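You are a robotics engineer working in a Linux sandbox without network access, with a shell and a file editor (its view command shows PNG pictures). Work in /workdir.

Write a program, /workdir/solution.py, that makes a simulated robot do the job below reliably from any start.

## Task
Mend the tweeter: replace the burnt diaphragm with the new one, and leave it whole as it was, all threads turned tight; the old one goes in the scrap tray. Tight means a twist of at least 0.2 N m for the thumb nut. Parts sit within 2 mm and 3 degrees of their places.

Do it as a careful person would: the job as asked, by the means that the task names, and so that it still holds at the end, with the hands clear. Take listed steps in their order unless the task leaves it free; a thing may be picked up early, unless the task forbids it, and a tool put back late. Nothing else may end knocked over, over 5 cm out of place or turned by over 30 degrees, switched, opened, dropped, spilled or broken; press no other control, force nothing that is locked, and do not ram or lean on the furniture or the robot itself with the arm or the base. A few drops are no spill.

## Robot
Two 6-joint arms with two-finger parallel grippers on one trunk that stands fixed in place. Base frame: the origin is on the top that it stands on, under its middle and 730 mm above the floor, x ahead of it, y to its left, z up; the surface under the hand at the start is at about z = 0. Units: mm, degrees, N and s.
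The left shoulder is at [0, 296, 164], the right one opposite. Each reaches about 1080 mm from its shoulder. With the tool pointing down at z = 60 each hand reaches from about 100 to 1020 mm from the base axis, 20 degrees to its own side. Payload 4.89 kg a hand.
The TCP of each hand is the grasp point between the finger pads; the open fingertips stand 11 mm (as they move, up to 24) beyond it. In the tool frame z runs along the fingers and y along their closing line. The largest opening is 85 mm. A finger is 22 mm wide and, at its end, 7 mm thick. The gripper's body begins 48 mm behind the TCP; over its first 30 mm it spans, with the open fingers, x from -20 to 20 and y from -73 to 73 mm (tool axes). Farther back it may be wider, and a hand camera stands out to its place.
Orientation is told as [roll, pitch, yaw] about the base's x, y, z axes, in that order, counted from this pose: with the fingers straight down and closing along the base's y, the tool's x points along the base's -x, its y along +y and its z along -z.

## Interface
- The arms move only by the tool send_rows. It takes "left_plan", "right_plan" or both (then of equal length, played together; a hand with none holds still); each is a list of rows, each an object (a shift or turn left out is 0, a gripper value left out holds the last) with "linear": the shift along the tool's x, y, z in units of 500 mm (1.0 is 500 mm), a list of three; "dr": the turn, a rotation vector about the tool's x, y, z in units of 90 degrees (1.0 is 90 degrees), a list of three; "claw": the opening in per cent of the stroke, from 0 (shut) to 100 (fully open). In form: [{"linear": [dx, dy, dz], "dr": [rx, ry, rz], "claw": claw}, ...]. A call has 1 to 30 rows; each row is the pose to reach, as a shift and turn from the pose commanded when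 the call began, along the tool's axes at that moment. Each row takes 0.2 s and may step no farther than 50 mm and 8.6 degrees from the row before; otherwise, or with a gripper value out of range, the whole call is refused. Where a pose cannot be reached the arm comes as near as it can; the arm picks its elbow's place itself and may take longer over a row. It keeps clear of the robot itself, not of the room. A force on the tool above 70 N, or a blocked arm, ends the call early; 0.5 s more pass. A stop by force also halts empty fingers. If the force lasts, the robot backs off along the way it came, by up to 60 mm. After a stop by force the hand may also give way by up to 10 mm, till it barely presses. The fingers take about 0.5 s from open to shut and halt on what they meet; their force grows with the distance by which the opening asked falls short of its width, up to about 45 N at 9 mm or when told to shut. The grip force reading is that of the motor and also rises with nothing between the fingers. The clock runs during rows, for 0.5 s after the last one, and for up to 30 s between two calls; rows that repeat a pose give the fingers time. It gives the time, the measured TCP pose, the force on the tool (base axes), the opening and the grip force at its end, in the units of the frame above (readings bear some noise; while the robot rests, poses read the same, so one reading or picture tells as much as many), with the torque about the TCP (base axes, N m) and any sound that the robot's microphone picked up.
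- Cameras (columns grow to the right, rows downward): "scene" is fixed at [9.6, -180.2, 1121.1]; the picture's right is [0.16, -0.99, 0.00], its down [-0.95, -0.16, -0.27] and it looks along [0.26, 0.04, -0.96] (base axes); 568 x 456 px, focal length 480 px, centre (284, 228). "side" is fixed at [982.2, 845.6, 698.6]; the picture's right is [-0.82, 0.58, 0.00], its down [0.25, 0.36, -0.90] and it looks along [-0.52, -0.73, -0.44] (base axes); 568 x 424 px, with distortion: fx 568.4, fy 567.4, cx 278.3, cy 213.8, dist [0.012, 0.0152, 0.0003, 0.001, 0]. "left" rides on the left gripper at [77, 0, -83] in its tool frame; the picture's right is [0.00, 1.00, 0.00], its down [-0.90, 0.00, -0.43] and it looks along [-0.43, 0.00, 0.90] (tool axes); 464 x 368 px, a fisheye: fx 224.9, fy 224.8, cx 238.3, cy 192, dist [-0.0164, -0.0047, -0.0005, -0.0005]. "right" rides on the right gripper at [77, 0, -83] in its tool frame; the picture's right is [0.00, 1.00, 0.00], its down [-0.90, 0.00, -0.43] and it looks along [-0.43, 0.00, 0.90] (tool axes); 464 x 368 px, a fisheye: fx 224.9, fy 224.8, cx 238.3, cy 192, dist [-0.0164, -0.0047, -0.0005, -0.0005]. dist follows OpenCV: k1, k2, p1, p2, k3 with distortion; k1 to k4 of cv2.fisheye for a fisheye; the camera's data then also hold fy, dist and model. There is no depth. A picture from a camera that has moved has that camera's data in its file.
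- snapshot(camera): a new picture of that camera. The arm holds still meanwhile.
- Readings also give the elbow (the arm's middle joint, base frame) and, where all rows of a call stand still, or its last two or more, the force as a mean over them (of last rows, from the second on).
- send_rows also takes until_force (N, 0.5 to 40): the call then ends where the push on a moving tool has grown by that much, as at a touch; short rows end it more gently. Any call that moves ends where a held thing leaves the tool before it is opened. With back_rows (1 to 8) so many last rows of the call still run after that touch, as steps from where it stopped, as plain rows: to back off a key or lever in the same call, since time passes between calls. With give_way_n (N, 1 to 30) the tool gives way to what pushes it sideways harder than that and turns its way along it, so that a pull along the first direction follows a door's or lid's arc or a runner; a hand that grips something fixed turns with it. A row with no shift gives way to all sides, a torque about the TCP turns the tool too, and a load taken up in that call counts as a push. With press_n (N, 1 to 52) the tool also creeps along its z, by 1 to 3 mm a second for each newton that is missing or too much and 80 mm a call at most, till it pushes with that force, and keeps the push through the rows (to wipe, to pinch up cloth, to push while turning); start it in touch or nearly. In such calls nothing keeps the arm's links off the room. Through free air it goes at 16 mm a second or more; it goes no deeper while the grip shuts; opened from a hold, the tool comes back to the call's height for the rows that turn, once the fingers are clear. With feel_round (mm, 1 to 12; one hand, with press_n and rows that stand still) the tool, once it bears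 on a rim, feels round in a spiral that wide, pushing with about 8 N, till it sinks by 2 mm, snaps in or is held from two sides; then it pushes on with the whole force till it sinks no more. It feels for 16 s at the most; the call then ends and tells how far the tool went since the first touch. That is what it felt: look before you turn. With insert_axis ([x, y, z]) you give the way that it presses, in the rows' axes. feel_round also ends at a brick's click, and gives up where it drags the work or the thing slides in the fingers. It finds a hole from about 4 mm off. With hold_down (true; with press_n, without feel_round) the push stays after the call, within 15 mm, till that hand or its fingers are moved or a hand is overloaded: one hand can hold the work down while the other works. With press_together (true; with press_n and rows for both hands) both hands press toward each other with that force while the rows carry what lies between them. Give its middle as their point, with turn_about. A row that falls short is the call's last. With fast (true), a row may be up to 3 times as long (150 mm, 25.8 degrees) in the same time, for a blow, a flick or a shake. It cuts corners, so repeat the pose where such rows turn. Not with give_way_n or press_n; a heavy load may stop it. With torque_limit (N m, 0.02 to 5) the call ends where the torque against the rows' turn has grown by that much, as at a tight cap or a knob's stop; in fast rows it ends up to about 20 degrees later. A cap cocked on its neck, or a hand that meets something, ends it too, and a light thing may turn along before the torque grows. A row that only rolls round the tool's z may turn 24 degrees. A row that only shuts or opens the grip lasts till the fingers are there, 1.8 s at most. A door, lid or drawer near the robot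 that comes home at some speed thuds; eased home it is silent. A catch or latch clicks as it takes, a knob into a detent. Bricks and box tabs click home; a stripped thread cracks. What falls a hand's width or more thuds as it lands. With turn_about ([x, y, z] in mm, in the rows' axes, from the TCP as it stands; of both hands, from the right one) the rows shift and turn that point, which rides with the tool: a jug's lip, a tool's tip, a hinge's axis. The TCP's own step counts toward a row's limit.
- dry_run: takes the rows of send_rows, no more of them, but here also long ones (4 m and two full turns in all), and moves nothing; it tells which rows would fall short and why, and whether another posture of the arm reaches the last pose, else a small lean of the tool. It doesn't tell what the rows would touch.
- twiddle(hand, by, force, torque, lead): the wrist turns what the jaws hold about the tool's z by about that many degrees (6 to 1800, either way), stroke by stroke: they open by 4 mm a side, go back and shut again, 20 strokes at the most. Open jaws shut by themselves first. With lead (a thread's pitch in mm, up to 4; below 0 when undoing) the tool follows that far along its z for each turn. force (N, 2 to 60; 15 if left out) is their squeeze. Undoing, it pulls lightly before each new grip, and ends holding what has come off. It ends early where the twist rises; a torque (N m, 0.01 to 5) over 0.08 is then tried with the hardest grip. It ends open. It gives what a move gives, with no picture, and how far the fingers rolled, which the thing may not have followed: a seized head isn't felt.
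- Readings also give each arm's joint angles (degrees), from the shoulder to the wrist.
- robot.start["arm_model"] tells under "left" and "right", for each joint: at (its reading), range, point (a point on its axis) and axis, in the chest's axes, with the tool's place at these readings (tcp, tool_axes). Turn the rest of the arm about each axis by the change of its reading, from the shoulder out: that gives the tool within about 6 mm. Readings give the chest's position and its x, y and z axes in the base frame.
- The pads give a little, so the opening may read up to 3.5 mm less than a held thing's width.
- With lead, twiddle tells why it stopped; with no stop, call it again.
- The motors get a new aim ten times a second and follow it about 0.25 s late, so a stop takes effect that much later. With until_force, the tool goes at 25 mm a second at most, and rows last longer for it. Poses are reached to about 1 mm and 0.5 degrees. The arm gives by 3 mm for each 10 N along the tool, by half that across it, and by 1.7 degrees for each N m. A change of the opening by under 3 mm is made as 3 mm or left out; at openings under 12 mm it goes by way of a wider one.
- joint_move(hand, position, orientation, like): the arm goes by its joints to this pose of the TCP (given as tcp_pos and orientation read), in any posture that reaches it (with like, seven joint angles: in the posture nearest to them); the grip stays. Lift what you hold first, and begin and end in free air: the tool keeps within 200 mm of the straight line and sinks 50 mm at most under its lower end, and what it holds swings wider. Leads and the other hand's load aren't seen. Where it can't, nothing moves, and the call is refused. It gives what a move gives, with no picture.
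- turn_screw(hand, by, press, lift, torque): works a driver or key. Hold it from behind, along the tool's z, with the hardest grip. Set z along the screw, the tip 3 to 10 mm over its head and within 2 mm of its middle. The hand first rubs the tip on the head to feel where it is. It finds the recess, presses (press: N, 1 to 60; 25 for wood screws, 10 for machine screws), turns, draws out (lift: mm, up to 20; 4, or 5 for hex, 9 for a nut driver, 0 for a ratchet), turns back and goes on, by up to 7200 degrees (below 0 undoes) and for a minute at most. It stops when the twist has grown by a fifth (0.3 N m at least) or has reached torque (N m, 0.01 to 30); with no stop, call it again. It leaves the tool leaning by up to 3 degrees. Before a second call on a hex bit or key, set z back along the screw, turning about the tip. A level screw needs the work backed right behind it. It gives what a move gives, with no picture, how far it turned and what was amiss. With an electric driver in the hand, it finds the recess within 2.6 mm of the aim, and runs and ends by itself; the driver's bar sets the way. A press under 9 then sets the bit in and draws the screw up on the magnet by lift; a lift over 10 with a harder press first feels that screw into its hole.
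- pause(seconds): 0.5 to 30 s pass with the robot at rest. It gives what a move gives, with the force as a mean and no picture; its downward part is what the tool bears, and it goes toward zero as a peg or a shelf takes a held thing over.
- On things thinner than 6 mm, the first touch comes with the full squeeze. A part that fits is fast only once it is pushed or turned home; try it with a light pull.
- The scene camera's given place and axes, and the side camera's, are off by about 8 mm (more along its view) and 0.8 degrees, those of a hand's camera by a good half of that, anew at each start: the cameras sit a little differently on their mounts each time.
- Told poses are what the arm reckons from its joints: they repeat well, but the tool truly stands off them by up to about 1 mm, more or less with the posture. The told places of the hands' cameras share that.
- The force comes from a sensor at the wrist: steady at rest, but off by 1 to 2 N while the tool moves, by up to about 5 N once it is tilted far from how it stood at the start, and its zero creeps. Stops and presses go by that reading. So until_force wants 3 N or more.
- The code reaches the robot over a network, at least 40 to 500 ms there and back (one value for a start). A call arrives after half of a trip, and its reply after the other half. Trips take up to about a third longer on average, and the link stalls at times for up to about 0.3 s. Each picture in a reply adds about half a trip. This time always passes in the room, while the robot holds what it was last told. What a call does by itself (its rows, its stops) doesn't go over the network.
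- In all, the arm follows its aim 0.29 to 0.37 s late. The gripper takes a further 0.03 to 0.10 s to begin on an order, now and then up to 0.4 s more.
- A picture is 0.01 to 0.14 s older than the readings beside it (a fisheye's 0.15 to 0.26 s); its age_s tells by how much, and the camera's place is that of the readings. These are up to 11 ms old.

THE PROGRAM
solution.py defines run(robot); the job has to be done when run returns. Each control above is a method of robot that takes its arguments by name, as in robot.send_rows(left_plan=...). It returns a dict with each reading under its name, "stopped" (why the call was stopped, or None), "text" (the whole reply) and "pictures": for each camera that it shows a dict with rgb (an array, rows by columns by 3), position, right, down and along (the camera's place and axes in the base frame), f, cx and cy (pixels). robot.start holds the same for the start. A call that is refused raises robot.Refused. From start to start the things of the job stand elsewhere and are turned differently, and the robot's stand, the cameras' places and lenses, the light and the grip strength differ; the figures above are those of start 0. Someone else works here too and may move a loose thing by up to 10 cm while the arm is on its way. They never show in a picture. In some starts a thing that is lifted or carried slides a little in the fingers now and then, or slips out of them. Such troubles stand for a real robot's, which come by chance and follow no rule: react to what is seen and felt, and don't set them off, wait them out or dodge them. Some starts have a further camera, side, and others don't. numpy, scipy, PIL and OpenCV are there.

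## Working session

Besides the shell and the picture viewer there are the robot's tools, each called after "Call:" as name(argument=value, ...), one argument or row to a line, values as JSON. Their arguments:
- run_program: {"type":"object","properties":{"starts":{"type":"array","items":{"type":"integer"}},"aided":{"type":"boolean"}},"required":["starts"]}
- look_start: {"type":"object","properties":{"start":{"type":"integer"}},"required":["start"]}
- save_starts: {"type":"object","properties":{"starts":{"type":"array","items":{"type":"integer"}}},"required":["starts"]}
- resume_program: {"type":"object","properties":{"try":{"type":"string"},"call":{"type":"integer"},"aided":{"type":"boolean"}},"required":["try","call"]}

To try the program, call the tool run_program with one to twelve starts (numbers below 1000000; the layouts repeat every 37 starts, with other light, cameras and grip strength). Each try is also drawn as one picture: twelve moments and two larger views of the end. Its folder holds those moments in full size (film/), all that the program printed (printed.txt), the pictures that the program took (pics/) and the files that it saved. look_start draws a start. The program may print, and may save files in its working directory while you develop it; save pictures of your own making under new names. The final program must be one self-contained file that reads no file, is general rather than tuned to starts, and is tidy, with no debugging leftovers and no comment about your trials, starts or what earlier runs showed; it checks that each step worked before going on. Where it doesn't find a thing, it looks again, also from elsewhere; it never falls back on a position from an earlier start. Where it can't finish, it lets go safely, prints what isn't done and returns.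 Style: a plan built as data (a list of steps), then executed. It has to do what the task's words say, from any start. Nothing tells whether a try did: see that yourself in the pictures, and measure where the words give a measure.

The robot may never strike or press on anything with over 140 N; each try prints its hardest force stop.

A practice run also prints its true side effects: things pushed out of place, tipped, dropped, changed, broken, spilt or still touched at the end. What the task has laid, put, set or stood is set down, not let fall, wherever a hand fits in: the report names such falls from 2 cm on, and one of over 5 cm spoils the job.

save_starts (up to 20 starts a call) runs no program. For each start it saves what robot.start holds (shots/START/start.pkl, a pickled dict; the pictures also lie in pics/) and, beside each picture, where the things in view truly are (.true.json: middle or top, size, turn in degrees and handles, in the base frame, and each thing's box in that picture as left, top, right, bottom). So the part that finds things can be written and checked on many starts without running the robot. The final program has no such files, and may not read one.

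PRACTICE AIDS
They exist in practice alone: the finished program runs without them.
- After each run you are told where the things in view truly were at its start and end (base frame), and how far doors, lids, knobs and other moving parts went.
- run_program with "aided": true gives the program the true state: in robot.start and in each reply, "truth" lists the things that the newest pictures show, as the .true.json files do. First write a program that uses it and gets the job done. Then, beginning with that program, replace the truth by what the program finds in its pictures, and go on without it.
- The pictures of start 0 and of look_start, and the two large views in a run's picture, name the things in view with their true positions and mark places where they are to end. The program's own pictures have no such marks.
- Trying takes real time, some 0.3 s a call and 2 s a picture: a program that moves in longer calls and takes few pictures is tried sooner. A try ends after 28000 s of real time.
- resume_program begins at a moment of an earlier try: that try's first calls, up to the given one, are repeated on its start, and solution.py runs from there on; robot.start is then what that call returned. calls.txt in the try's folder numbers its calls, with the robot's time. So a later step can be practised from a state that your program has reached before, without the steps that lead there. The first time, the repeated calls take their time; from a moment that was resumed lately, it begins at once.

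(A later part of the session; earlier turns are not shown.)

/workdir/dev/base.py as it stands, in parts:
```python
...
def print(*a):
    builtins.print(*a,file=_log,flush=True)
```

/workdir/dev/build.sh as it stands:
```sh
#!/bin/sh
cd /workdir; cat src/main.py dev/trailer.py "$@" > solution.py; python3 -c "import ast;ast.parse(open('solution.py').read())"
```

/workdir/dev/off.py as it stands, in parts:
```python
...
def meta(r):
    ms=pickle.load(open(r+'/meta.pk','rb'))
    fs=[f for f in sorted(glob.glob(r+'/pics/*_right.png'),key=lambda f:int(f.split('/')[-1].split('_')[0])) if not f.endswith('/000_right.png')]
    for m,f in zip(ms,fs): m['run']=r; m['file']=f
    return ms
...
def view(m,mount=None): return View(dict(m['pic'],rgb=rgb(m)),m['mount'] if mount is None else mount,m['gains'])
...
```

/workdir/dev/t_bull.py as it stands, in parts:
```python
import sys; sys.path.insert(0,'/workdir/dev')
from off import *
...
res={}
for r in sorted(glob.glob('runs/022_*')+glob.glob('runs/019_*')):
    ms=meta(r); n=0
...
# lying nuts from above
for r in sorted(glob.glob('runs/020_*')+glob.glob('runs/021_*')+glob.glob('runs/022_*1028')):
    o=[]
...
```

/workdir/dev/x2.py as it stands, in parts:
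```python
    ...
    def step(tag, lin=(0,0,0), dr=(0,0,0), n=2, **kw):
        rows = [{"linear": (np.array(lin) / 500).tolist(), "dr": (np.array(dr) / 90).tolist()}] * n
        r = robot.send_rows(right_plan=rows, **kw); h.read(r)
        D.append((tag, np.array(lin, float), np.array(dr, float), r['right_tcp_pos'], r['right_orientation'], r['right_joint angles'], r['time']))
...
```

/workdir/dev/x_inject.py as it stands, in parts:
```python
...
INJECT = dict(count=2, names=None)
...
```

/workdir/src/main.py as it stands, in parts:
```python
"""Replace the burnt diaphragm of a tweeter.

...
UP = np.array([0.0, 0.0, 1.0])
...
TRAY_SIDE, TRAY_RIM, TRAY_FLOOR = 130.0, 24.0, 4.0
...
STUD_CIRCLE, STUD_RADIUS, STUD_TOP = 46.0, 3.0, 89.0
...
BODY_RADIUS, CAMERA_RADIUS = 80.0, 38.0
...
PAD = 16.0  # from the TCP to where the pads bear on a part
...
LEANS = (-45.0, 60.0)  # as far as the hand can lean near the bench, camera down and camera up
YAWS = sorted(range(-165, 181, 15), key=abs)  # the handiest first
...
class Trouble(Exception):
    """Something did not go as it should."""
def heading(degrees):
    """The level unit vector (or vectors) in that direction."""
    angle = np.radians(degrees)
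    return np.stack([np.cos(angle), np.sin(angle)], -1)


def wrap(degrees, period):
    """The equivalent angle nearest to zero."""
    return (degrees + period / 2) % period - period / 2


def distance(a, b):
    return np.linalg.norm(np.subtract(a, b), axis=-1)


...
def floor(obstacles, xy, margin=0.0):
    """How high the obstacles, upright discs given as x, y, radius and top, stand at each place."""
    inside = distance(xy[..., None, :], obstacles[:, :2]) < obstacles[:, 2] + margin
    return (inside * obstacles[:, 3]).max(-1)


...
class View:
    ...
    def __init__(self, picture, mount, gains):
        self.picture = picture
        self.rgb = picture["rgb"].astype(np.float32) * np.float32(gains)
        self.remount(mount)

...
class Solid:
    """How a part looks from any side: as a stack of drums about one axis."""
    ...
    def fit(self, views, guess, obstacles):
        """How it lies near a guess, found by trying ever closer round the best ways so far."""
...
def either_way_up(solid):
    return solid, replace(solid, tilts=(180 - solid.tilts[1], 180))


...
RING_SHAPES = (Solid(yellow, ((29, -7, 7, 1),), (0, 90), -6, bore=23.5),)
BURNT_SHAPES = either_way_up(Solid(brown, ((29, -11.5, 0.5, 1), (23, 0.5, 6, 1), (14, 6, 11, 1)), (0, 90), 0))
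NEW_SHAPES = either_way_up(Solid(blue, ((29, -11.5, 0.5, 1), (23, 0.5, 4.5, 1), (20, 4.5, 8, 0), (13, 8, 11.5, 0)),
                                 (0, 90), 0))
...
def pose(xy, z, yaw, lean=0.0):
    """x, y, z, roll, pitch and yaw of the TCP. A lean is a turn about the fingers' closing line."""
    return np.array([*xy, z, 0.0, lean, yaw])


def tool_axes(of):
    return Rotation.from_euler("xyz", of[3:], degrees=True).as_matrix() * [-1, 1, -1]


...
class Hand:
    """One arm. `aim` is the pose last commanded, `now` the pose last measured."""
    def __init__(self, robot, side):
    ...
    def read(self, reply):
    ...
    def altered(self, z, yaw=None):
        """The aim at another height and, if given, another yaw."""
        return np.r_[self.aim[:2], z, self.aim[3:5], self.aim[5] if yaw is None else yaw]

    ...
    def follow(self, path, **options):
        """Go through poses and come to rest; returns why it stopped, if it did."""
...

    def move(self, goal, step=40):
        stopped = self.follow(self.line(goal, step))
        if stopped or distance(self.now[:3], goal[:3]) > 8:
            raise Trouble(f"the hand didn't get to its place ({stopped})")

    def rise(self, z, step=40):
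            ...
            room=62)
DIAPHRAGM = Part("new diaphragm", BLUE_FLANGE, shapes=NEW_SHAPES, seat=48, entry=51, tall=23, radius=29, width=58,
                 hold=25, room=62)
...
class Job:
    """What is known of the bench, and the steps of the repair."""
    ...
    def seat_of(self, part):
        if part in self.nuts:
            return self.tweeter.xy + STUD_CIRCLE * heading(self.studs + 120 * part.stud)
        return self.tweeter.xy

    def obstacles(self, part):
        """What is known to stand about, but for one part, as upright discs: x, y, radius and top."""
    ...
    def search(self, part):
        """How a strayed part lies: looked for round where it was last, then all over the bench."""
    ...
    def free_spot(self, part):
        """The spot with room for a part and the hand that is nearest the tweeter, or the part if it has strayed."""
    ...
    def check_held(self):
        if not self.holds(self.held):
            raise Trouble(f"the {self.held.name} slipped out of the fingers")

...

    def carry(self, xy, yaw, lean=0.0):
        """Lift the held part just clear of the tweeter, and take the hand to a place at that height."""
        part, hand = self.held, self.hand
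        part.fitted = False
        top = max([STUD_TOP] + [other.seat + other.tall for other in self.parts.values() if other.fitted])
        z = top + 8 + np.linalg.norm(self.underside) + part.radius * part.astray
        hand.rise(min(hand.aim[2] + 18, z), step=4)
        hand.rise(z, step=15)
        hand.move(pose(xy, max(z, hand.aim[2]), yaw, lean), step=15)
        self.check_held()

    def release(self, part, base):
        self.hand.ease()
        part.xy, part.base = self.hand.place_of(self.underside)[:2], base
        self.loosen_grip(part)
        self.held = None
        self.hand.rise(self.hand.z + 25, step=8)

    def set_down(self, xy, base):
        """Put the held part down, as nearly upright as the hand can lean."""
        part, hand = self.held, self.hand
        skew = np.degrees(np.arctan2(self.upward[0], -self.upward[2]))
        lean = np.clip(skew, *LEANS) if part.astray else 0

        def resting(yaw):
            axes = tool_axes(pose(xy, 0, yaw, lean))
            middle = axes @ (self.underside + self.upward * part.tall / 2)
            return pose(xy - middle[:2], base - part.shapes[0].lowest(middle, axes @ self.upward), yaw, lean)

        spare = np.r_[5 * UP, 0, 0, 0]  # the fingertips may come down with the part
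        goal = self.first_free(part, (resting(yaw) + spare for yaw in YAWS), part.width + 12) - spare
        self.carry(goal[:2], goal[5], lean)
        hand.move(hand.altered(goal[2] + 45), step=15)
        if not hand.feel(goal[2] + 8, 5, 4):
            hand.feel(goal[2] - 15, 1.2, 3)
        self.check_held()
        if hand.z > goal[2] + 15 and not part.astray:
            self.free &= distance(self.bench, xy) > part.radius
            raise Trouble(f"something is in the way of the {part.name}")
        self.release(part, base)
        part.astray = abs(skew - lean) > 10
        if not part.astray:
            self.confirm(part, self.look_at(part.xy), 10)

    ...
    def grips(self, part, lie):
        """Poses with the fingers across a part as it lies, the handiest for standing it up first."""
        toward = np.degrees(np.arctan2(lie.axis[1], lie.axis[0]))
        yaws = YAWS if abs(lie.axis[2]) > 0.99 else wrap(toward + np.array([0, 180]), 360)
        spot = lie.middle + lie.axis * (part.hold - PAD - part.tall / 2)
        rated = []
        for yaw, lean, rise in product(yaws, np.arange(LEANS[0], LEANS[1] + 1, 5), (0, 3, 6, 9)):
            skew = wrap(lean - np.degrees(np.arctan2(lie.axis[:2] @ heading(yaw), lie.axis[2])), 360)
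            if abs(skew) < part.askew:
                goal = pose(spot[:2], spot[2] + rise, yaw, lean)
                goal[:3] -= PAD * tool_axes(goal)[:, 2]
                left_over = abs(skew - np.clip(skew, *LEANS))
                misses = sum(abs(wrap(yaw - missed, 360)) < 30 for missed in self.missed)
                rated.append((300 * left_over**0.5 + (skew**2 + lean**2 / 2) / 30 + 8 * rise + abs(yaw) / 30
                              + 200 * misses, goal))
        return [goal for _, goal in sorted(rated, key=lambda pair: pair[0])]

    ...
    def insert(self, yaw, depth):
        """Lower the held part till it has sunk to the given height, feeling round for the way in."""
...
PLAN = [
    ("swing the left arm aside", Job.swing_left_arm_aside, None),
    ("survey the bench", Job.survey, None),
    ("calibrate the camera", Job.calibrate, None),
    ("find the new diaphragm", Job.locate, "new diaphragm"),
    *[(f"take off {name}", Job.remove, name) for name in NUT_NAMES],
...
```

View /workdir/v/m1.png

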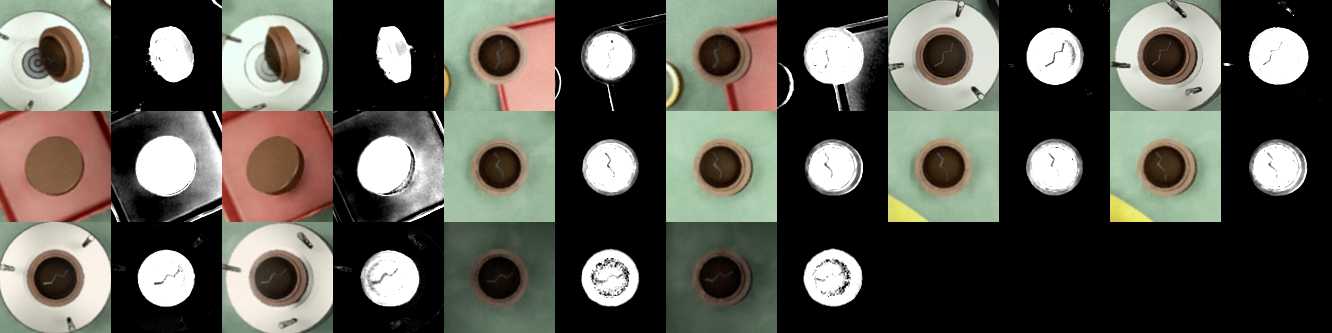

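```bash
cd /workdir; cat > dev/t_brown.py <<'E'
import sys; sys.path.insert(0,'/workdir/dev')
from off import *
def S(cue,d,ride): return either_way_up(Solid(cue,d,(0,90),ride))
alts={'burnt diaphragm':[S(brown,((29,-11.5,0.5,0.7),(23,0.5,4.5,1),(14,4.5,11,1)),8),S(brown,((29,-11.5,0.5,0.75),(23,0.5,4.5,1),(20,4.5,8,1),(13,8,11.5,1)),8),S(brown,((29,-11.5,0.5,0.6),(22.5,0.5,5,1),(14,5,10,1)),8)],
 'new diaphragm':[NEW_SHAPES,[replace(s,ride=8) for s in NEW_SHAPES]]}
for name,true in (('burnt diaphragm','burnt diaphragm'),('new diaphragm','diaphragm')):
  for r in sorted(glob.glob('runs/022_*')+glob.glob('runs/021_*')):
    groups=[];last=-99;seen=set()
    for m in meta(r):
        if 'search(%s)'%name in m['stack']:
            t=[t for t in m['truth'] or [] if t['name']==true]
            if t and m['now'][2]<240:
                if m['call']-last>8: groups.append((t[0],[]))
                groups[-1][1].append(m); last=m['call']
    for t,ms in groups:
        if tuple(t['centre']) in seen: continue
        seen.add(tuple(t['centre']))
        vs=[view(m) for m in ms]; c=np.array(t['centre'],float); ob=np.array([[0,0,40,1000.],[*ms[0]['middle'],63.5,48]])
        o=[]
        for shapes in alts[name]:
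            ls=[s.fit(vs,c+[3,-3,4],ob) for s in shapes]; l=max(ls,key=lambda l:l.match)
            o.append('%.2f/%.2f %s t%3.0f'%(ls[0].match,ls[1].match,np.round(l.middle-c).astype(int),np.degrees(np.arccos(l.axis[2]))))
        print(r[-4:],c,t['tilt'],' | '.join(o))
E
OMP_NUM_THREADS=1 python3 dev/t_brown.py
```

```text
1025 [338. -48.  78.] 55 0.85/0.84 [ 0  0 -4] t 58 | 0.86/0.84 [ 1  0 -4] t 59 | 0.86/0.85 [ 0  0 -4] t 58
1025 [214. 125.  35.] 0 0.79/0.74 [ 1  1 -3] t 23 | 0.79/0.74 [ 1  0 -2] t 24 | 0.79/0.73 [ 2  0 -4] t 18
1027 [294. -87.  59.] 0 0.87/0.76 [ 0  3 -1] t 15 | 0.88/0.75 [ 0  2 -1] t 15 | 0.87/0.75 [ 0  2 -1] t 13
1032 [203. 214.  16.] 160 0.67/0.79 [ 1  1 -1] t154 | 0.70/0.80 [ 1  1 -1] t159 | 0.63/0.78 [ 0  1 -1] t157
1032 [ 120. -121.   11.] 0 0.87/0.67 [1 0 0] t  1 | 0.87/0.67 [1 0 1] t  2 | 0.87/0.67 [1 0 1] t  1
1032 [ 288. -257.   11.] 0 0.86/0.67 [1 0 1] t  2 | 0.86/0.66 [1 1 1] t  2 | 0.86/0.68 [1 1 0] t  2
1037 [ 211. -104.   59.] 0 0.89/0.77 [ 1  1 -2] t 14 | 0.89/0.77 [ 0  1 -3] t 17 | 0.88/0.77 [ 0 -1 -1] t 11
1037 [256. 316.  11.] 0 0.83/0.70 [ 0 -1  2] t  5 | 0.84/0.70 [1 0 2] t  5 | 0.82/0.73 [ 0 -1  2] t  5
1019 [367. 106.  27.] 0 0.76/0.69 [1 1 0] t  3 | 0.76/0.69 [1 1 0] t  3
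1032 [390. 179.  15.] 0 0.79/0.59 [ 0  0 -2] t  3 | 0.79/0.59 [ 0  0 -2] t  3
1032 [316. 303.  11.] 0 0.82/0.61 [0 0 1] t  4 | 0.82/0.61 [0 0 1] t  4
1032 [413. 308.  11.] 0 0.79/0.61 [0 0 2] t  6 | 0.79/0.61 [0 0 2] t  6
1037 [326.  69.  11.] 0 0.81/0.65 [ 0 -1  2] t  5 | 0.81/0.65 [ 0 -1  2] t  5
1037 [313. 144.  33.] 31 0.72/0.63 [ 1 -1  1] t 32 | 0.72/0.63 [ 1 -1  1] t 32
1037 [351. 307.  11.] 0 0.83/0.68 [ 1 -1  2] t  4 | 0.83/0.68 [ 1 -1  2] t  4
```

```bash
cd /workdir; python3 - <<'E'
s=open('src/main.py').read()
def rep(a,b):
    global s
    assert s.count(a)==1,(s.count(a),a)
    s=s.replace(a,b)
rep("((29, -11.5, 0.5, 1), (23, 0.5, 6, 1), (14, 6, 11, 1)), (0, 90), 0))","((29, -11.5, 0.5, 0.6), (22.5, 0.5, 5, 1), (14, 5, 10, 1)), (0, 90), 8))")
rep('''                                 (0, 90), 0))''','''                                 (0, 90), 8))''')
a=s.index("        yaws = YAWS if abs(lie.axis[2])"); b=s.index("        return [goal for _, goal in sorted(rated")
s=s[:a]+'''        yaws = [*YAWS, toward, wrap(toward + 180, 360)]
        spot = lie.middle + lie.axis * (part.hold - PAD - part.tall / 2)
        rated = []
        for yaw, lean, rise in product(yaws, np.arange(LEANS[0], LEANS[1] + 1, 5), (0, 3, 6, 9)):
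            skew = wrap(lean - np.degrees(np.arctan2(lie.axis[:2] @ heading(yaw), lie.axis[2])), 360)
            cant = np.degrees(abs(lie.axis[:2] @ heading(yaw + 90)))  # which the closing fingers have to undo
            if abs(skew) < part.askew and cant < 15:
                goal = pose(spot[:2], spot[2] + rise, yaw, lean)
                goal[:3] -= PAD * tool_axes(goal)[:, 2]
                left_over = abs(skew - np.clip(skew, *LEANS))
                misses = sum(abs(wrap(yaw - missed, 360)) < 30 for missed in self.missed)
                rated.append((300 * left_over**0.5 + (skew**2 + lean**2 / 2) / 30 + cant**2 / 4 + 8 * rise
                              + abs(yaw) / 30 + 200 * misses, goal))
'''+s[b:]
open('src/main.py','w').write(s)
E
for r in 1027 1028 1033 1034 1036; do grep -n "heard\|DROPPED burnt" runs/022_start$r/log.txt | tail -3 | cut -c1-90; done; grep -h "diaph\[[^]]*,-[0-9]*\]" runs/0*/log.txt | head -2 | cut -c1-200; grep -l "diaphragm.*-[0-9][0-9]*\.0\], turned" runs/*/printed.txt
```

```text
376: 350  606.1  1107      DROPPED burnt diaphragm at [281.1 -44.3 122.8   0.    0.  -15.4
443: 413  707.5  1263      DROPPED burnt diaphragm at [249.  237.6 122.2   0.2   0.   -0. 
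308: 282  488.0   927        ! heard: thud
378: 346  572.5  1070      DROPPED burnt diaphragm at [254.4  47.9 123.6  -0.2  -0.1  -8.3
312: 287  568.0  1043        ! heard: thud
382: 351  673.1  1202      DROPPED burnt diaphragm at [194.2 178.3 122.   -0.1  -0.2   1. 
380: 352  581.1  1101      DROPPED burnt diaphragm at [219.1 116.6 122.4  -0.1  -0.1  -3.6
340: 311  492.2   937      DROPPED burnt diaphragm at [212.8 -10.7 122.5  -0.1  -0.2 -12.5
 300  522.1  1233      truth magne[148,-154,45]/-123/0 diaph[271,-17,-16]/127/180 ring[334,19,7]/-150/0 cover[317,-104,25]/-149/0 nut[212,-4,17]/-115/0 nut[227,-43,11]/-82/73 nut[278,-240,17]/144/0 bu
 302  524.3  1240      truth magne[148,-154,45]/-123/0 diaph[271,-18,-18]/125/180 ring[334,19,7]/-150/0 cover[317,-104,25]/-149/0 nut[212,-4,17]/-115/0 nut[227,-43,11]/-82/73 nut[278,-240,17]/144/0 bu
```

```bash
cd /workdir; python3 - <<'E'
s=open('src/main.py').read()
def rep(a,b):
    global s
    assert s.count(a)==1,(s.count(a),a)
    s=s.replace(a,b)
rep('''    def move(self, goal, step=40):
        stopped = self.follow(self.line(goal, step))
        if stopped or distance(self.now[:3], goal[:3]) > 8:
            raise Trouble(f"the hand didn't get to its place ({stopped})")
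''','''    def go(self, path):
        stopped = self.follow(path)
        if stopped or distance(self.now[:3], path[-1, :3]) > 8:
            raise Trouble(f"the hand didn't get to its place ({stopped})")

    def move(self, goal, step=40):
        self.go(self.line(goal, step))
''')
a=s.index("    def carry(self"); b=s.index("    def release(self")
s=s[:a]+'''    def carry(self, xy, yaw, lean=0.0):
        """Take the held part to a place, no higher than it takes to pass over what is on the way."""
        part, hand = self.held, self.hand
        part.fitted = False
        path = np.r_[[hand.aim], hand.line(pose(xy, hand.aim[2], yaw, lean), 15)]
        places = path[:, :2]
        top = max([STUD_TOP] + [other.seat + other.tall for other in self.parts.values() if other.fitted])
        beneath = floor(self.obstacles(part), places, part.radius + 25).clip(TRAY_RIM, top)
        beneath[distance(places, self.tweeter.xy) < STUD_CIRCLE + BODY_RADIUS] = top
        if part.astray:  # it may swing, and the hand may lean
            beneath[:] = top + part.radius
        heights = beneath + 8 + np.linalg.norm(self.underside)
        heights[0] = max(heights[0], hand.aim[2])
        path[:, 2] = (heights - distance(places[:, None], places)).max(1)
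        hand.rise(min(hand.aim[2] + 18, path[0, 2]), step=4)
        hand.rise(path[0, 2], step=15)
        hand.go(path[1:])
        self.check_held()

'''+s[b:]
rep("        hand.move(hand.altered(goal[2] + 45), step=15)\n","        hand.move(hand.altered(min(hand.aim[2], goal[2] + 45)), step=15)\n")
open('src/main.py','w').write(s)
E
cat > dev/x_big.py <<'E'

ATTEMPTS = 8
PLAN[:] = [step for step in PLAN if 'screw on' not in step[0] and 'tight' not in step[0]]
INJECT.update(names=['remove ring'] + ['scrap burnt diaphragm'] * 2 + ['refit new diaphragm'] * 3 + ['refit ring'] * 2 + ['refit cover'] * 2, count=10)
E
dev/build.sh dev/x_inject.py dev/x_big.py; cat > dev/t_fake.py <<'E'
import sys; sys.path.insert(0,'/workdir/dev')
from off import *
# spots and carry paths for the recorded benches
class H:
    foot=np.array([0,-296.])
    def line(s,g,st): return Hand.line(s,g,st)
    def rise(s,z,step=0): s.aim=s.aim.copy(); s.aim[2]=max(z,s.aim[2])
    def go(s,p): s.path=p; s.aim=p[-1]
for r in sorted(glob.glob('runs/019_*')+glob.glob('runs/02[012]_*')):
    m=[m for m in meta(r) if m['step'].startswith('remove')][0]
    j=Job.__new__(Job); M.Hand=lambda *a:H(); Job.__init__(j,None); j.check_held=lambda:None
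    j.free=np.unpackbits(m['free'])[:j.free.size].reshape(j.free.shape)>0; j.tweeter.xy=m['middle']; j.studs=m['studs']; j.beside=m['beside']
    for p in j.parts.values(): p.xy=j.seat_of(p)
    j.new.xy=m['places']['new diaphragm']; o=[]
    for p in (*j.nuts,j.cover,j.ring,j.burnt):
        try: p.xy=j.free_spot(p); o.append('%4.0f'%distance(p.xy,j.tweeter.xy)); p.fitted=False; p.base=0
        except Trouble: o.append('none')
    j.burnt.astray=True; j.held=j.new; j.underside=25*UP; j.hand.aim=pose(j.new.xy,29,0); j.carry(j.tweeter.xy,30)
    print(r[-4:],*o,' z',*np.round(j.hand.path[::2,2]-25).astype(int))
E
OMP_NUM_THREADS=1 python3 dev/t_fake.py
```

```text
1000  144  147  145  173  254  271  z 32 32 32 32 32 42 67 97 97 97 97 97
1003  144  153  156  179  194  215  z 32 32 32 32 32 42 42 67 97 97 97 97 97
1006  144  144  148  171  209  253  z 32 32 32 32 32 32 32 42 52 82 97 97 97 97
1008  146  144  168  180  213  233  z 32 39 39 57 57 68 97 97 97 97 97
1011  144  146  165  174  212  234  z 32 39 39 54 83 97 97 97 97
1016  145  144  144  144  186  321  z 38 68 97 97 97 97 97
1022  144  145  144  156  218  420  z 32 32 32 39 57 57 67 97 97 97 97 97
1026  144  144  145  144  145  259  z 32 39 68 97 97 97 97 97
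1030  144  155  153  180  226  281  z 32 32 32 32 32 32 42 42 67 97 97 97 97 97
1031  168  182  180  255  243  294  z 32 32 32 32 32 32 32 32 53 82 97 97 97 97
1035  144  144  144  152  226  267  z 32 52 82 97 97 97 97
t999  144  145  150  144  179  228  z 32 32 32 39 42 57 57 82 97 97 97 97Traceback (most recent call last):
  File "/workdir/dev/t_fake.py", line 10, in <module>
    m=[m for m in meta(r) if m['step'].startswith('remove')][0]
      ~~~~~~~~~~~~~~~~~~~~~~~~~~~~~~~~~~~~~~~~~~~~~~~~~~~~~~^^^
IndexError: list index out of range
```

Call:
run_program(
  starts=[1038,1039,1040,1041,1042,1043,1044,1045,1046,1047,1048,1049],
  aided=true,
)

```text
start 1038: the program ran to its end; ended at 1669 s after 1004 calls; force stops 0; side effects: wh diaphragm does not stay where it was left; picture: runs/023_start1038/film.png
truly, at the start (base frame, mm): tweeter magnet middle [208.0, -34.0, 45.0], turned -20.0 degrees; diaphragm middle [416.0, 185.0, 15.0], turned -89.0 degrees; back cover middle [208.0, -34.0, 73.0], turned -20.0 degrees; thumb nut middle [224.0, 9.0, 96.0], turned -20.0 degrees; thumb nut middle [163.0, -42.0, 96.0], turned -20.0 degrees; thumb nut middle [238.0, -70.0, 96.0], turned -20.0 degrees; scrap top [237.0, 197.0, 4.0], turned -72.0 degrees; tweeter leaflet middle [594.0, 30.0, 133.0], turned -90.0 degrees; duster middle [411.0, -269.0, 17.0], its own corners [[500.0, -216.0, 1.0], [453.0, -267.0, 1.0], [425.0, -354.0, 2.0], [423.0, -280.0, 47.0]], 30% lying open; white spares tray middle [416.0, 185.0, 8.0], turned -89.0 degrees
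truly, at the end (base frame, mm): tweeter magnet middle [208.0, -34.0, 45.0], turned -20.0 degrees; diaphragm middle [419.0, -48.0, -19.0], turned 90.0 degrees; clamp ring middle [355.0, 37.0, 7.0], turned 22.0 degrees; back cover middle [211.0, -184.0, 25.0], turned -33.0 degrees; thumb nut middle [296.0, 80.0, 17.0], turned -118.0 degrees; thumb nut middle [117.0, -144.0, 17.0], turned -122.0 degrees; thumb nut middle [292.0, -152.0, 17.0], turned -105.0 degrees; burnt diaphragm middle [233.0, 198.0, 15.0], turned -160.0 degrees; scrap top [237.0, 197.0, 4.0], turned -72.0 degrees; white spares tray middle [417.0, 186.0, 8.0], turned -90.0 degrees; scrap tray middle [237.0, 197.0, 12.0], turned -72.0 degrees; tweeter leaflet middle [600.0, 31.0, 133.0], turned -91.0 degrees; hex key middle [65.0, 290.0, 3.0], turned -86.0 degrees; string wax stick middle [-35.0, 110.0, 28.0], turned 163.0 degrees
Stopped: the new diaphragm can't be found.
Not done: fit the new diaphragm; put the ring back; put the cover back; take the hand away.

start 1039: the program ran to its end; ended at 727 s after 496 calls; force stops 0; side effects: none; picture: runs/023_start1039/film.png
truly, at the start (base frame, mm): tweeter magnet middle [235.0, -109.0, 45.0], turned -79.0 degrees; diaphragm middle [400.0, 164.0, 15.0], turned -82.0 degrees; back cover middle [235.0, -109.0, 73.0], turned -79.0 degrees; thumb nut middle [280.0, -100.0, 96.0], turned -79.0 degrees; thumb nut middle [204.0, -75.0, 96.0], turned -79.0 degrees; thumb nut middle [220.0, -153.0, 96.0], turned -79.0 degrees; scrap top [209.0, 152.0, 4.0], turned -92.0 degrees; tweeter leaflet middle [587.0, 45.0, 133.0], turned -90.0 degrees; white spares tray middle [400.0, 164.0, 8.0], turned -82.0 degrees; duster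 middle [411.0, -269.0, 17.0], its own corners [[501.0, -216.0, 1.0], [453.0, -267.0, 1.0], [425.0, -354.0, 2.0], [424.0, -280.0, 47.0]], 30% lying open; scrap tray middle [209.0, 152.0, 12.0], turned -92.0 degrees
truly, at the end (base frame, mm): tweeter magnet middle [234.0, -109.0, 45.0], turned -79.0 degrees; diaphragm middle [400.0, 164.0, 15.0], turned -82.0 degrees; clamp ring middle [306.0, 280.0, 7.0], turned 75.0 degrees; back cover middle [391.0, -48.0, 25.0], turned -90.0 degrees; thumb nut middle [323.0, 3.0, 17.0], turned -76.0 degrees; thumb nut middle [208.0, 31.0, 17.0], turned -172.0 degrees; thumb nut middle [283.0, -244.0, 17.0], turned -71.0 degrees; burnt diaphragm middle [215.0, 288.0, 11.0], turned -25.0 degrees; scrap top [209.0, 152.0, 4.0], turned -92.0 degrees; scrap tray middle [209.0, 152.0, 12.0], turned -92.0 degrees; white spares tray middle [400.0, 164.0, 8.0], turned -82.0 degrees; hex key middle [65.0, 290.0, 3.0], turned -86.0 degrees; tweeter leaflet middle [587.0, 45.0, 133.0], turned -90.0 degrees; string wax stick middle [-35.0, 110.0, 28.0], turned 163.0 degrees
Stopped: the burnt diaphragm isn't where it should be.
Not done: put the burnt diaphragm in the scrap tray; fit the new diaphragm; put the ring back; put the cover back; take the hand away.

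start 1040: the program ran to its end; ended at 844 s after 568 calls; force stops 0; side effects: none; picture: runs/023_start1040/film.png
truly, at the start (base frame, mm): tweeter magnet middle [136.0, -103.0, 45.0], turned -100.0 degrees; diaphragm middle [393.0, 177.0, 15.0], turned -90.0 degrees; back cover middle [136.0, -103.0, 73.0], turned -100.0 degrees; thumb nut middle [182.0, -111.0, 96.0], turned -100.0 degrees; thumb nut middle [121.0, -60.0, 96.0], turned -100.0 degrees; thumb nut middle [107.0, -138.0, 96.0], turned -100.0 degrees; scrap top [235.0, 225.0, 4.0], turned -102.0 degrees; tweeter leaflet middle [592.0, 30.0, 133.0], turned -90.0 degrees; white spares tray middle [393.0, 177.0, 8.0], turned -90.0 degrees; duster middle [411.0, -269.0, 17.0], its own corners [[501.0, -216.0, 1.0], [453.0, -267.0, 1.0], [425.0, -354.0, 2.0], [424.0, -280.0, 47.0]], 30% lying open; scrap tray middle [235.0, 225.0, 12.0], turned -102.0 degrees; red band t-shirt middle [268.0, -487.0, 27.0], its own corners (two of the hem, then the upper outer ends) [[188.0, -450.0, 2.0], [296.0, -590.0, 2.0], [317.0, -529.0, 25.0], [260.0, -394.0, 1.0]], the middle of its top edge [347.0, -508.0, 2.0], 21% lying open
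truly, at the end (base frame, mm): tweeter magnet middle [136.0, -103.0, 45.0], turned -101.0 degrees; diaphragm middle [393.0, 177.0, 15.0], turned -90.0 degrees; clamp ring middle [174.0, 96.0, 7.0], turned -93.0 degrees; back cover middle [303.0, -149.0, 25.0], turned -90.0 degrees; thumb nut middle [264.0, -8.0, 17.0], turned 170.0 degrees; thumb nut middle [215.0, 7.0, 11.0], turned 101.0 degrees; thumb nut middle [241.0, -204.0, 17.0], turned 163.0 degrees; burnt diaphragm middle [250.0, 193.0, 15.0], turned 150.0 degrees; scrap top [236.0, 226.0, 4.0], turned -102.0 degrees; scrap tray middle [236.0, 226.0, 12.0], turned -102.0 degrees; white spares tray middle [393.0, 177.0, 8.0], turned -90.0 degrees; hex key middle [65.0, 290.0, 3.0], turned -86.0 degrees; string wax stick middle [-35.0, 110.0, 28.0], turned 163.0 degrees; tweeter leaflet middle [592.0, 30.0, 133.0], turned -90.0 degrees
Stopped: a finger met something at the burnt diaphragm.
Not done: put the burnt diaphragm in the scrap tray; fit the new diaphragm; put the ring back; put the cover back; take the hand away.

start 1041: the program ran to its end; ended at 1446 s after 1048 calls; force stops 0; side effects: none; picture: runs/023_start1041/film.png
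truly, at the start (base frame, mm): tweeter magnet middle [188.0, -170.0, 45.0], turned -35.0 degrees; diaphragm middle [401.0, 215.0, 15.0], turned -93.0 degrees; back cover middle [188.0, -170.0, 73.0], turned -35.0 degrees; thumb nut middle [215.0, -132.0, 96.0], turned -35.0 degrees; thumb nut middle [143.0, -166.0, 96.0], turned -35.0 degrees; thumb nut middle [208.0, -211.0, 96.0], turned -35.0 degrees; scrap top [227.0, 163.0, 4.0], turned -108.0 degrees; tweeter leaflet middle [594.0, 30.0, 133.0], turned -90.0 degrees; red band t-shirt middle [268.0, -487.0, 27.0], its own corners (two of the hem, then the upper outer ends) [[188.0, -450.0, 2.0], [296.0, -590.0, 2.0], [317.0, -529.0, 25.0], [260.0, -394.0, 1.0]], the middle of its top edge [347.0, -508.0, 2.0], 21% lying open; duster middle [411.0, -269.0, 17.0], its own corners [[501.0, -216.0, 1.0], [453.0, -267.0, 1.0], [425.0, -354.0, 2.0], [424.0, -280.0, 47.0]], 30% lying open; white spares tray middle [401.0, 215.0, 8.0], turned -93.0 degrees; scrap tray middle [227.0, 163.0, 12.0], turned -108.0 degrees
truly, at the end (base frame, mm): tweeter magnet middle [188.0, -170.0, 45.0], turned -35.0 degrees; diaphragm middle [401.0, 215.0, 15.0], turned -93.0 degrees; clamp ring middle [272.0, 23.0, 7.0], turned -3.0 degrees; back cover middle [404.0, -108.0, 25.0], turned -31.0 degrees; thumb nut middle [271.0, -52.0, 17.0], turned -31.0 degrees; thumb nut middle [229.0, 32.0, 17.0], turned 29.0 degrees; thumb nut middle [323.0, -80.0, 17.0], turned 72.0 degrees; scrap top [227.0, 163.0, 4.0], turned -108.0 degrees; scrap tray middle [227.0, 163.0, 12.0], turned -108.0 degrees; white spares tray middle [401.0, 215.0, 8.0], turned -93.0 degrees; tweeter leaflet middle [594.0, 30.0, 133.0], turned -90.0 degrees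; string wax stick middle [-35.0, 110.0, 28.0], turned 163.0 degrees; duster middle [411.0, -269.0, 17.0], its own corners [[501.0, -216.0, 1.0], [453.0, -267.0, 1.0], [425.0, -354.0, 2.0], [424.0, -280.0, 47.0]], 30% lying open; hex key middle [65.0, 290.0, 3.0], turned -86.0 degrees
Stopped: the fingers don't have the burnt diaphragm.
Not done: put the burnt diaphragm in the scrap tray; fit the new diaphragm; put the ring back; put the cover back; take the hand away.

start 1042: the program ran to its end; ended at 1022 s after 637 calls; force stops 0; side effects: none; picture: runs/023_start1042/film.png
truly, at the start (base frame, mm): tweeter magnet middle [341.0, -16.0, 45.0], turned -69.0 degrees; diaphragm middle [405.0, 159.0, 15.0], turned -95.0 degrees; back cover middle [341.0, -16.0, 73.0], turned -69.0 degrees; thumb nut middle [384.0, 1.0, 96.0], turned -69.0 degrees; thumb nut middle [305.0, 13.0, 96.0], turned -69.0 degrees; thumb nut middle [334.0, -61.0, 96.0], turned -69.0 degrees; scrap top [187.0, 174.0, 4.0], turned -114.0 degrees; tweeter leaflet middle [594.0, 24.0, 133.0], turned -89.0 degrees; duster middle [411.0, -269.0, 17.0], its own corners [[501.0, -216.0, 1.0], [453.0, -267.0, 1.0], [425.0, -354.0, 2.0], [424.0, -280.0, 47.0]], 30% lying open; white spares tray middle [405.0, 159.0, 8.0], turned -95.0 degrees; scrap tray middle [187.0, 174.0, 12.0], turned -114.0 degrees
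truly, at the end (base frame, mm): 
Stopped: the burnt diaphragm isn't where it should be.
Not done: put the burnt diaphragm in the scrap tray; fit the new diaphragm; put the ring back; put the cover back; take the hand away.

start 1043: the program ran to its end; ended at 743 s after 466 calls; force stops 0; side effects: none; picture: runs/023_start1043/film.png
truly, at the start (base frame, mm): tweeter magnet middle [167.0, -193.0, 45.0], turned -148.0 degrees; diaphragm middle [395.0, 163.0, 15.0], turned -91.0 degrees; back cover middle [167.0, -193.0, 73.0], turned -148.0 degrees; thumb nut middle [191.0, -232.0, 96.0], turned -148.0 degrees; thumb nut middle [189.0, -152.0, 96.0], turned -148.0 degrees; thumb nut middle [121.0, -194.0, 96.0], turned -148.0 degrees; scrap top [202.0, 216.0, 4.0], turned -93.0 degrees; tweeter leaflet middle [594.0, 30.0, 133.0], turned -90.0 degrees; red band t-shirt middle [268.0, -488.0, 27.0], its own corners (two of the hem, then the upper outer ends) [[188.0, -450.0, 2.0], [296.0, -590.0, 2.0], [317.0, -529.0, 25.0], [260.0, -394.0, 1.0]], the middle of its top edge [347.0, -509.0, 2.0], 21% lying open; white spares tray middle [395.0, 163.0, 8.0], turned -91.0 degrees; duster middle [411.0, -269.0, 17.0], its own corners [[500.0, -216.0, 1.0], [453.0, -267.0, 1.0], [425.0, -354.0, 2.0], [423.0, -280.0, 47.0]], 30% lying open
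truly, at the end (base frame, mm): tweeter magnet middle [167.0, -193.0, 45.0], turned -148.0 degrees; diaphragm middle [395.0, 163.0, 15.0], turned -91.0 degrees; clamp ring middle [380.0, -132.0, 7.0], turned -176.0 degrees; back cover middle [268.0, 4.0, 25.0], turned -150.0 degrees; thumb nut middle [309.0, -108.0, 17.0], turned -35.0 degrees; thumb nut middle [256.0, -80.0, 17.0], turned -145.0 degrees; thumb nut middle [204.0, -52.0, 17.0], turned -147.0 degrees; burnt diaphragm middle [190.0, -7.0, 28.0], turned -137.0 degrees; scrap top [202.0, 216.0, 4.0], turned -93.0 degrees; scrap tray middle [202.0, 216.0, 12.0], turned -93.0 degrees; white spares tray middle [395.0, 163.0, 8.0], turned -91.0 degrees; hex key middle [65.0, 290.0, 3.0], turned -86.0 degrees; string wax stick middle [-35.0, 110.0, 28.0], turned 163.0 degrees; tweeter leaflet middle [594.0, 30.0, 133.0], turned -90.0 degrees; duster middle [411.0, -269.0, 17.0], its own corners [[500.0, -216.0, 1.0], [453.0, -267.0, 1.0], [425.0, -354.0, 2.0], [423.0, -280.0, 47.0]], 30% lying open
Stopped: the hand has no room for the burnt diaphragm.
Not done: put the burnt diaphragm in the scrap tray; fit the new diaphragm; put the ring back; put the cover back; take the hand away.

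start 1044: the program ran to its end; ended at 834 s after 507 calls; force stops 0; side effects: none; picture: runs/023_start1044/film.png
truly, at the start (base frame, mm): tweeter magnet middle [352.0, -57.0, 45.0], turned -88.0 degrees; diaphragm middle [394.0, 167.0, 15.0], turned -91.0 degrees; back cover middle [352.0, -57.0, 73.0], turned -88.0 degrees; thumb nut middle [398.0, -55.0, 96.0], turned -88.0 degrees; thumb nut middle [327.0, -19.0, 96.0], turned -88.0 degrees; thumb nut middle [331.0, -98.0, 96.0], turned -88.0 degrees; scrap top [205.0, 154.0, 4.0], turned -101.0 degrees; tweeter leaflet middle [587.0, 11.0, 133.0], turned -91.0 degrees; duster middle [411.0, -269.0, 17.0], its own corners [[500.0, -216.0, 1.0], [453.0, -267.0, 1.0], [425.0, -354.0, 2.0], [423.0, -280.0, 47.0]], 30% lying open; white spares tray middle [394.0, 167.0, 8.0], turned -91.0 degrees
truly, at the end (base frame, mm): tweeter magnet middle [352.0, -58.0, 45.0], turned -87.0 degrees; diaphragm middle [394.0, 167.0, 15.0], turned -91.0 degrees; clamp ring middle [290.0, 283.0, 7.0], turned -89.0 degrees; back cover middle [219.0, -112.0, 25.0], turned -89.0 degrees; thumb nut middle [451.0, 48.0, 17.0], turned -78.0 degrees; thumb nut middle [243.0, 36.0, 17.0], turned -84.0 degrees; thumb nut middle [292.0, -188.0, 17.0], turned -77.0 degrees; burnt diaphragm middle [226.0, 131.0, 15.0], turned -85.0 degrees; scrap top [205.0, 154.0, 4.0], turned -101.0 degrees; scrap tray middle [205.0, 154.0, 12.0], turned -101.0 degrees; white spares tray middle [394.0, 167.0, 8.0], turned -91.0 degrees; hex key middle [65.0, 290.0, 3.0], turned -86.0 degrees; string wax stick middle [-35.0, 110.0, 28.0], turned 163.0 degrees; tweeter leaflet middle [587.0, 11.0, 133.0], turned -91.0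 degrees
Stopped: a finger met something at the burnt diaphragm.
Not done: put the burnt diaphragm in the scrap tray; fit the new diaphragm; put the ring back; put the cover back; take the hand away.

start 1045: the program ran to its end; ended at 1693 s after 1229 calls; force stops 0; side effects: none; picture: runs/023_start1045/film.png
truly, at the start (base frame, mm): tweeter magnet middle [147.0, -18.0, 45.0], turned -57.0 degrees; diaphragm middle [397.0, 165.0, 15.0], turned -95.0 degrees; back cover middle [147.0, -18.0, 73.0], turned -57.0 degrees; thumb nut middle [186.0, 7.0, 96.0], turned -57.0 degrees; thumb nut middle [106.0, 3.0, 96.0], turned -57.0 degrees; thumb nut middle [150.0, -64.0, 96.0], turned -57.0 degrees; scrap top [193.0, 206.0, 4.0], turned -102.0 degrees; tweeter leaflet middle [594.0, 30.0, 133.0], turned -90.0 degrees; white spares tray middle [397.0, 165.0, 8.0], turned -95.0 degrees; duster middle [411.0, -269.0, 17.0], its own corners [[501.0, -216.0, 1.0], [453.0, -267.0, 1.0], [425.0, -354.0, 2.0], [424.0, -280.0, 47.0]], 30% lying open
truly, at the end (base frame, mm): tweeter magnet middle [147.0, -18.0, 45.0], turned -57.0 degrees; diaphragm middle [148.0, -18.0, 59.0], turned 176.0 degrees; back cover middle [147.0, -18.0, 73.0], turned -57.0 degrees; thumb nut middle [252.0, 81.0, 17.0], turned 23.0 degrees; thumb nut middle [172.0, -160.0, 17.0], turned 172.0 degrees; thumb nut middle [241.0, -128.0, 17.0], turned -157.0 degrees; burnt diaphragm middle [194.0, 207.0, 15.0], turned -121.0 degrees; scrap top [193.0, 206.0, 4.0], turned -102.0 degrees; scrap tray middle [193.0, 206.0, 12.0], turned -102.0 degrees; white spares tray middle [397.0, 165.0, 8.0], turned -95.0 degrees; string wax stick middle [-35.0, 110.0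, 28.0], turned 163.0 degrees; tweeter leaflet middle [594.0, 30.0, 133.0], turned -90.0 degrees; duster middle [411.0, -269.0, 17.0], its own corners [[501.0, -216.0, 1.0], [453.0, -267.0, 1.0], [425.0, -354.0, 2.0], [424.0, -280.0, 47.0]], 30% lying open

start 1046: the program ran to its end; ended at 1443 s after 980 calls; force stops 0; side effects: wh diaphragm does not stay where it was left; picture: runs/023_start1046/film.png
truly, at the start (base frame, mm): tweeter magnet middle [209.0, -23.0, 45.0], turned -130.0 degrees; diaphragm middle [407.0, 152.0, 15.0], turned -97.0 degrees; back cover middle [209.0, -23.0, 73.0], turned -130.0 degrees; thumb nut middle [245.0, -53.0, 96.0], turned -130.0 degrees; thumb nut middle [218.0, 22.0, 96.0], turned -130.0 degrees; thumb nut middle [166.0, -39.0, 96.0], turned -130.0 degrees; scrap top [220.0, 203.0, 4.0], turned -92.0 degrees; tweeter leaflet middle [594.0, 30.0, 133.0], turned -90.0 degrees; duster middle [411.0, -269.0, 17.0], its own corners [[500.0, -216.0, 1.0], [453.0, -267.0, 1.0], [425.0, -354.0, 2.0], [423.0, -280.0, 47.0]], 30% lying open; white spares tray middle [407.0, 152.0, 8.0], turned -97.0 degrees
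truly, at the end (base frame, mm): tweeter magnet middle [209.0, -23.0, 45.0], turned -131.0 degrees; diaphragm middle [369.0, 0.0, -17.0], turned -46.0 degrees; clamp ring middle [356.0, -96.0, 7.0], turned -106.0 degrees; back cover middle [208.0, -168.0, 25.0], turned -149.0 degrees; thumb nut middle [292.0, -139.0, 17.0], turned 141.0 degrees; thumb nut middle [300.0, 88.0, 17.0], turned 131.0 degrees; thumb nut middle [120.0, -136.0, 17.0], turned 132.0 degrees; burnt diaphragm middle [220.0, 202.0, 15.0], turned 21.0 degrees; scrap top [220.0, 202.0, 4.0], turned -92.0 degrees; white spares tray middle [407.0, 152.0, 8.0], turned -97.0 degrees; scrap tray middle [220.0, 202.0, 12.0], turned -92.0 degrees; tweeter leaflet middle [594.0, 30.0, 133.0], turned -90.0 degrees; hex key middle [65.0, 290.0, 3.0], turned -86.0 degrees; string wax stick middle [-35.0, 110.0, 28.0], turned 163.0 degrees
Stopped: the new diaphragm can't be found.
Not done: fit the new diaphragm; put the ring back; put the cover back; take the hand away.

start 1047: the program ran to its end; ended at 704 s after 485 calls; force stops 0; side effects: wh scrap was pushed out of place; picture: runs/023_start1047/film.png
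truly, at the start (base frame, mm): tweeter magnet middle [158.0, -136.0, 45.0], turned -54.0 degrees; diaphragm middle [411.0, 186.0, 15.0], turned -88.0 degrees; back cover middle [158.0, -136.0, 73.0], turned -54.0 degrees; thumb nut middle [195.0, -109.0, 96.0], turned -54.0 degrees; thumb nut middle [116.0, -117.0, 96.0], turned -54.0 degrees; thumb nut middle [163.0, -182.0, 96.0], turned -54.0 degrees; scrap top [216.0, 179.0, 4.0], turned -59.0 degrees; tweeter leaflet middle [594.0, 30.0, 133.0], turned -90.0 degrees; white spares tray middle [411.0, 186.0, 8.0], turned -88.0 degrees; red band t-shirt middle [268.0, -488.0, 27.0], its own corners (two of the hem, then the upper outer ends) [[188.0, -450.0, 2.0], [296.0, -590.0, 2.0], [317.0, -529.0, 25.0], [260.0, -394.0, 1.0]], the middle of its top edge [347.0, -509.0, 2.0], 21% lying open; duster middle [411.0, -269.0, 17.0], its own corners [[500.0, -216.0, 1.0], [453.0, -267.0, 1.0], [425.0, -354.0, 2.0], [423.0, -280.0, 47.0]], 30% lying open; scrap tray middle [216.0, 179.0, 12.0], turned -59.0 degrees
truly, at the end (base frame, mm): tweeter magnet middle [158.0, -136.0, 45.0], turned -53.0 degrees; diaphragm middle [413.0, 187.0, 15.0], turned -88.0 degrees; clamp ring middle [204.0, 36.0, 7.0], turned -37.0 degrees; back cover middle [315.0, -76.0, 25.0], turned -36.0 degrees; thumb nut middle [247.0, -24.0, 17.0], turned -142.0 degrees; thumb nut middle [272.0, -232.0, 17.0], turned -152.0 degrees; thumb nut middle [320.0, -196.0, 17.0], turned -45.0 degrees; burnt diaphragm middle [291.0, 81.0, 21.0], turned -69.0 degrees; scrap top [326.0, 111.0, 16.0], turned -91.0 degrees; scrap tray middle [324.0, 111.0, 24.0], turned -91.0 degrees; white spares tray middle [411.0, 186.0, 8.0], turned -88.0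 degrees; tweeter leaflet middle [594.0, 30.0, 133.0], turned -90.0 degrees; hex key middle [65.0, 290.0, 3.0], turned -86.0 degrees; string wax stick middle [-35.0, 110.0, 28.0], turned 163.0 degrees; duster middle [411.0, -269.0, 17.0], its own corners [[500.0, -216.0, 1.0], [453.0, -267.0, 1.0], [425.0, -354.0, 2.0], [423.0, -280.0, 47.0]], 30% lying open
Stopped: the burnt diaphragm has moved.
Not done: put the burnt diaphragm in the scrap tray; fit the new diaphragm; put the ring back; put the cover back; take the hand away.

start 1048: the program ran to its end; ended at 1338 s after 924 calls; force stops 0; side effects: none; picture: runs/023_start1048/film.png
truly, at the start (base frame, mm): tweeter magnet middle [201.0, 25.0, 45.0], turned -92.0 degrees; diaphragm middle [398.0, 192.0, 15.0], turned -91.0 degrees; back cover middle [201.0, 25.0, 73.0], turned -92.0 degrees; thumb nut middle [247.0, 23.0, 96.0], turned -92.0 degrees; thumb nut middle [180.0, 65.0, 96.0], turned -92.0 degrees; thumb nut middle [177.0, -14.0, 96.0], turned -92.0 degrees; scrap top [178.0, 185.0, 4.0], turned -81.0 degrees; tweeter leaflet middle [588.0, 42.0, 133.0], turned -91.0 degrees; duster middle [411.0, -269.0, 17.0], its own corners [[500.0, -216.0, 1.0], [453.0, -267.0, 1.0], [425.0, -354.0, 2.0], [423.0, -280.0, 47.0]], 30% lying open; white spares tray middle [398.0, 192.0, 8.0], turned -91.0 degrees
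truly, at the end (base frame, mm): 
Stopped: the hand has no room for the ring.
Not done: put the ring back; put the cover back; take the hand away.

start 1049: the program ran to its end; ended at 1253 s after 872 calls; force stops 0; side effects: none; picture: runs/023_start1049/film.png
truly, at the start (base frame, mm): tweeter magnet middle [311.0, -16.0, 45.0], turned -142.0 degrees; diaphragm middle [397.0, 216.0, 15.0], turned -80.0 degrees; back cover middle [311.0, -16.0, 73.0], turned -142.0 degrees; thumb nut middle [339.0, -53.0, 96.0], turned -142.0 degrees; thumb nut middle [328.0, 26.0, 96.0], turned -142.0 degrees; thumb nut middle [265.0, -23.0, 96.0], turned -142.0 degrees; scrap top [222.0, 172.0, 4.0], turned -107.0 degrees; tweeter leaflet middle [590.0, 26.0, 133.0], turned -91.0 degrees; white spares tray middle [397.0, 216.0, 8.0], turned -80.0 degrees; duster middle [411.0, -269.0, 17.0], its own corners [[500.0, -216.0, 1.0], [453.0, -267.0, 1.0], [425.0, -354.0, 2.0], [423.0, -280.0, 47.0]], 30% lying open; scrap tray middle [222.0, 172.0, 12.0], turned -107.0 degrees
truly, at the end (base frame, mm): tweeter magnet middle [311.0, -17.0, 45.0], turned -142.0 degrees; diaphragm middle [311.0, -18.0, 59.0], turned -104.0 degrees; clamp ring middle [238.0, -98.0, 26.0], turned 161.0 degrees; back cover middle [276.0, -156.0, 25.0], turned -149.0 degrees; thumb nut middle [384.0, -140.0, 17.0], turned -134.0 degrees; thumb nut middle [400.0, 97.0, 17.0], turned 127.0 degrees; thumb nut middle [185.0, -84.0, 17.0], turned 127.0 degrees; burnt diaphragm middle [228.0, 172.0, 15.0], turned -98.0 degrees; scrap top [222.0, 172.0, 4.0], turned -108.0 degrees; duster middle [411.0, -269.0, 17.0], its own corners [[500.0, -216.0, 1.0], [453.0,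 -267.0, 1.0], [425.0, -354.0, 2.0], [423.0, -280.0, 47.0]], 30% lying open; red band t-shirt middle [268.0, -488.0, 27.0], its own corners (two of the hem, then the upper outer ends) [[188.0, -450.0, 2.0], [296.0, -590.0, 2.0], [317.0, -529.0, 25.0], [260.0, -394.0, 1.0]], the middle of its top edge [347.0, -509.0, 2.0], 21% lying open; scrap tray middle [222.0, 172.0, 12.0], turned -108.0 degrees; string wax stick middle [-35.0, 110.0, 28.0], turned 163.0 degrees; tweeter leaflet middle [590.0, 26.0, 133.0], turned -91.0 degrees; white spares tray middle [397.0, 216.0, 8.0], turned -80.0 degrees
Stopped: the hand has no room for the ring.
Not done: put the ring back; put the cover back; take the hand away.
```

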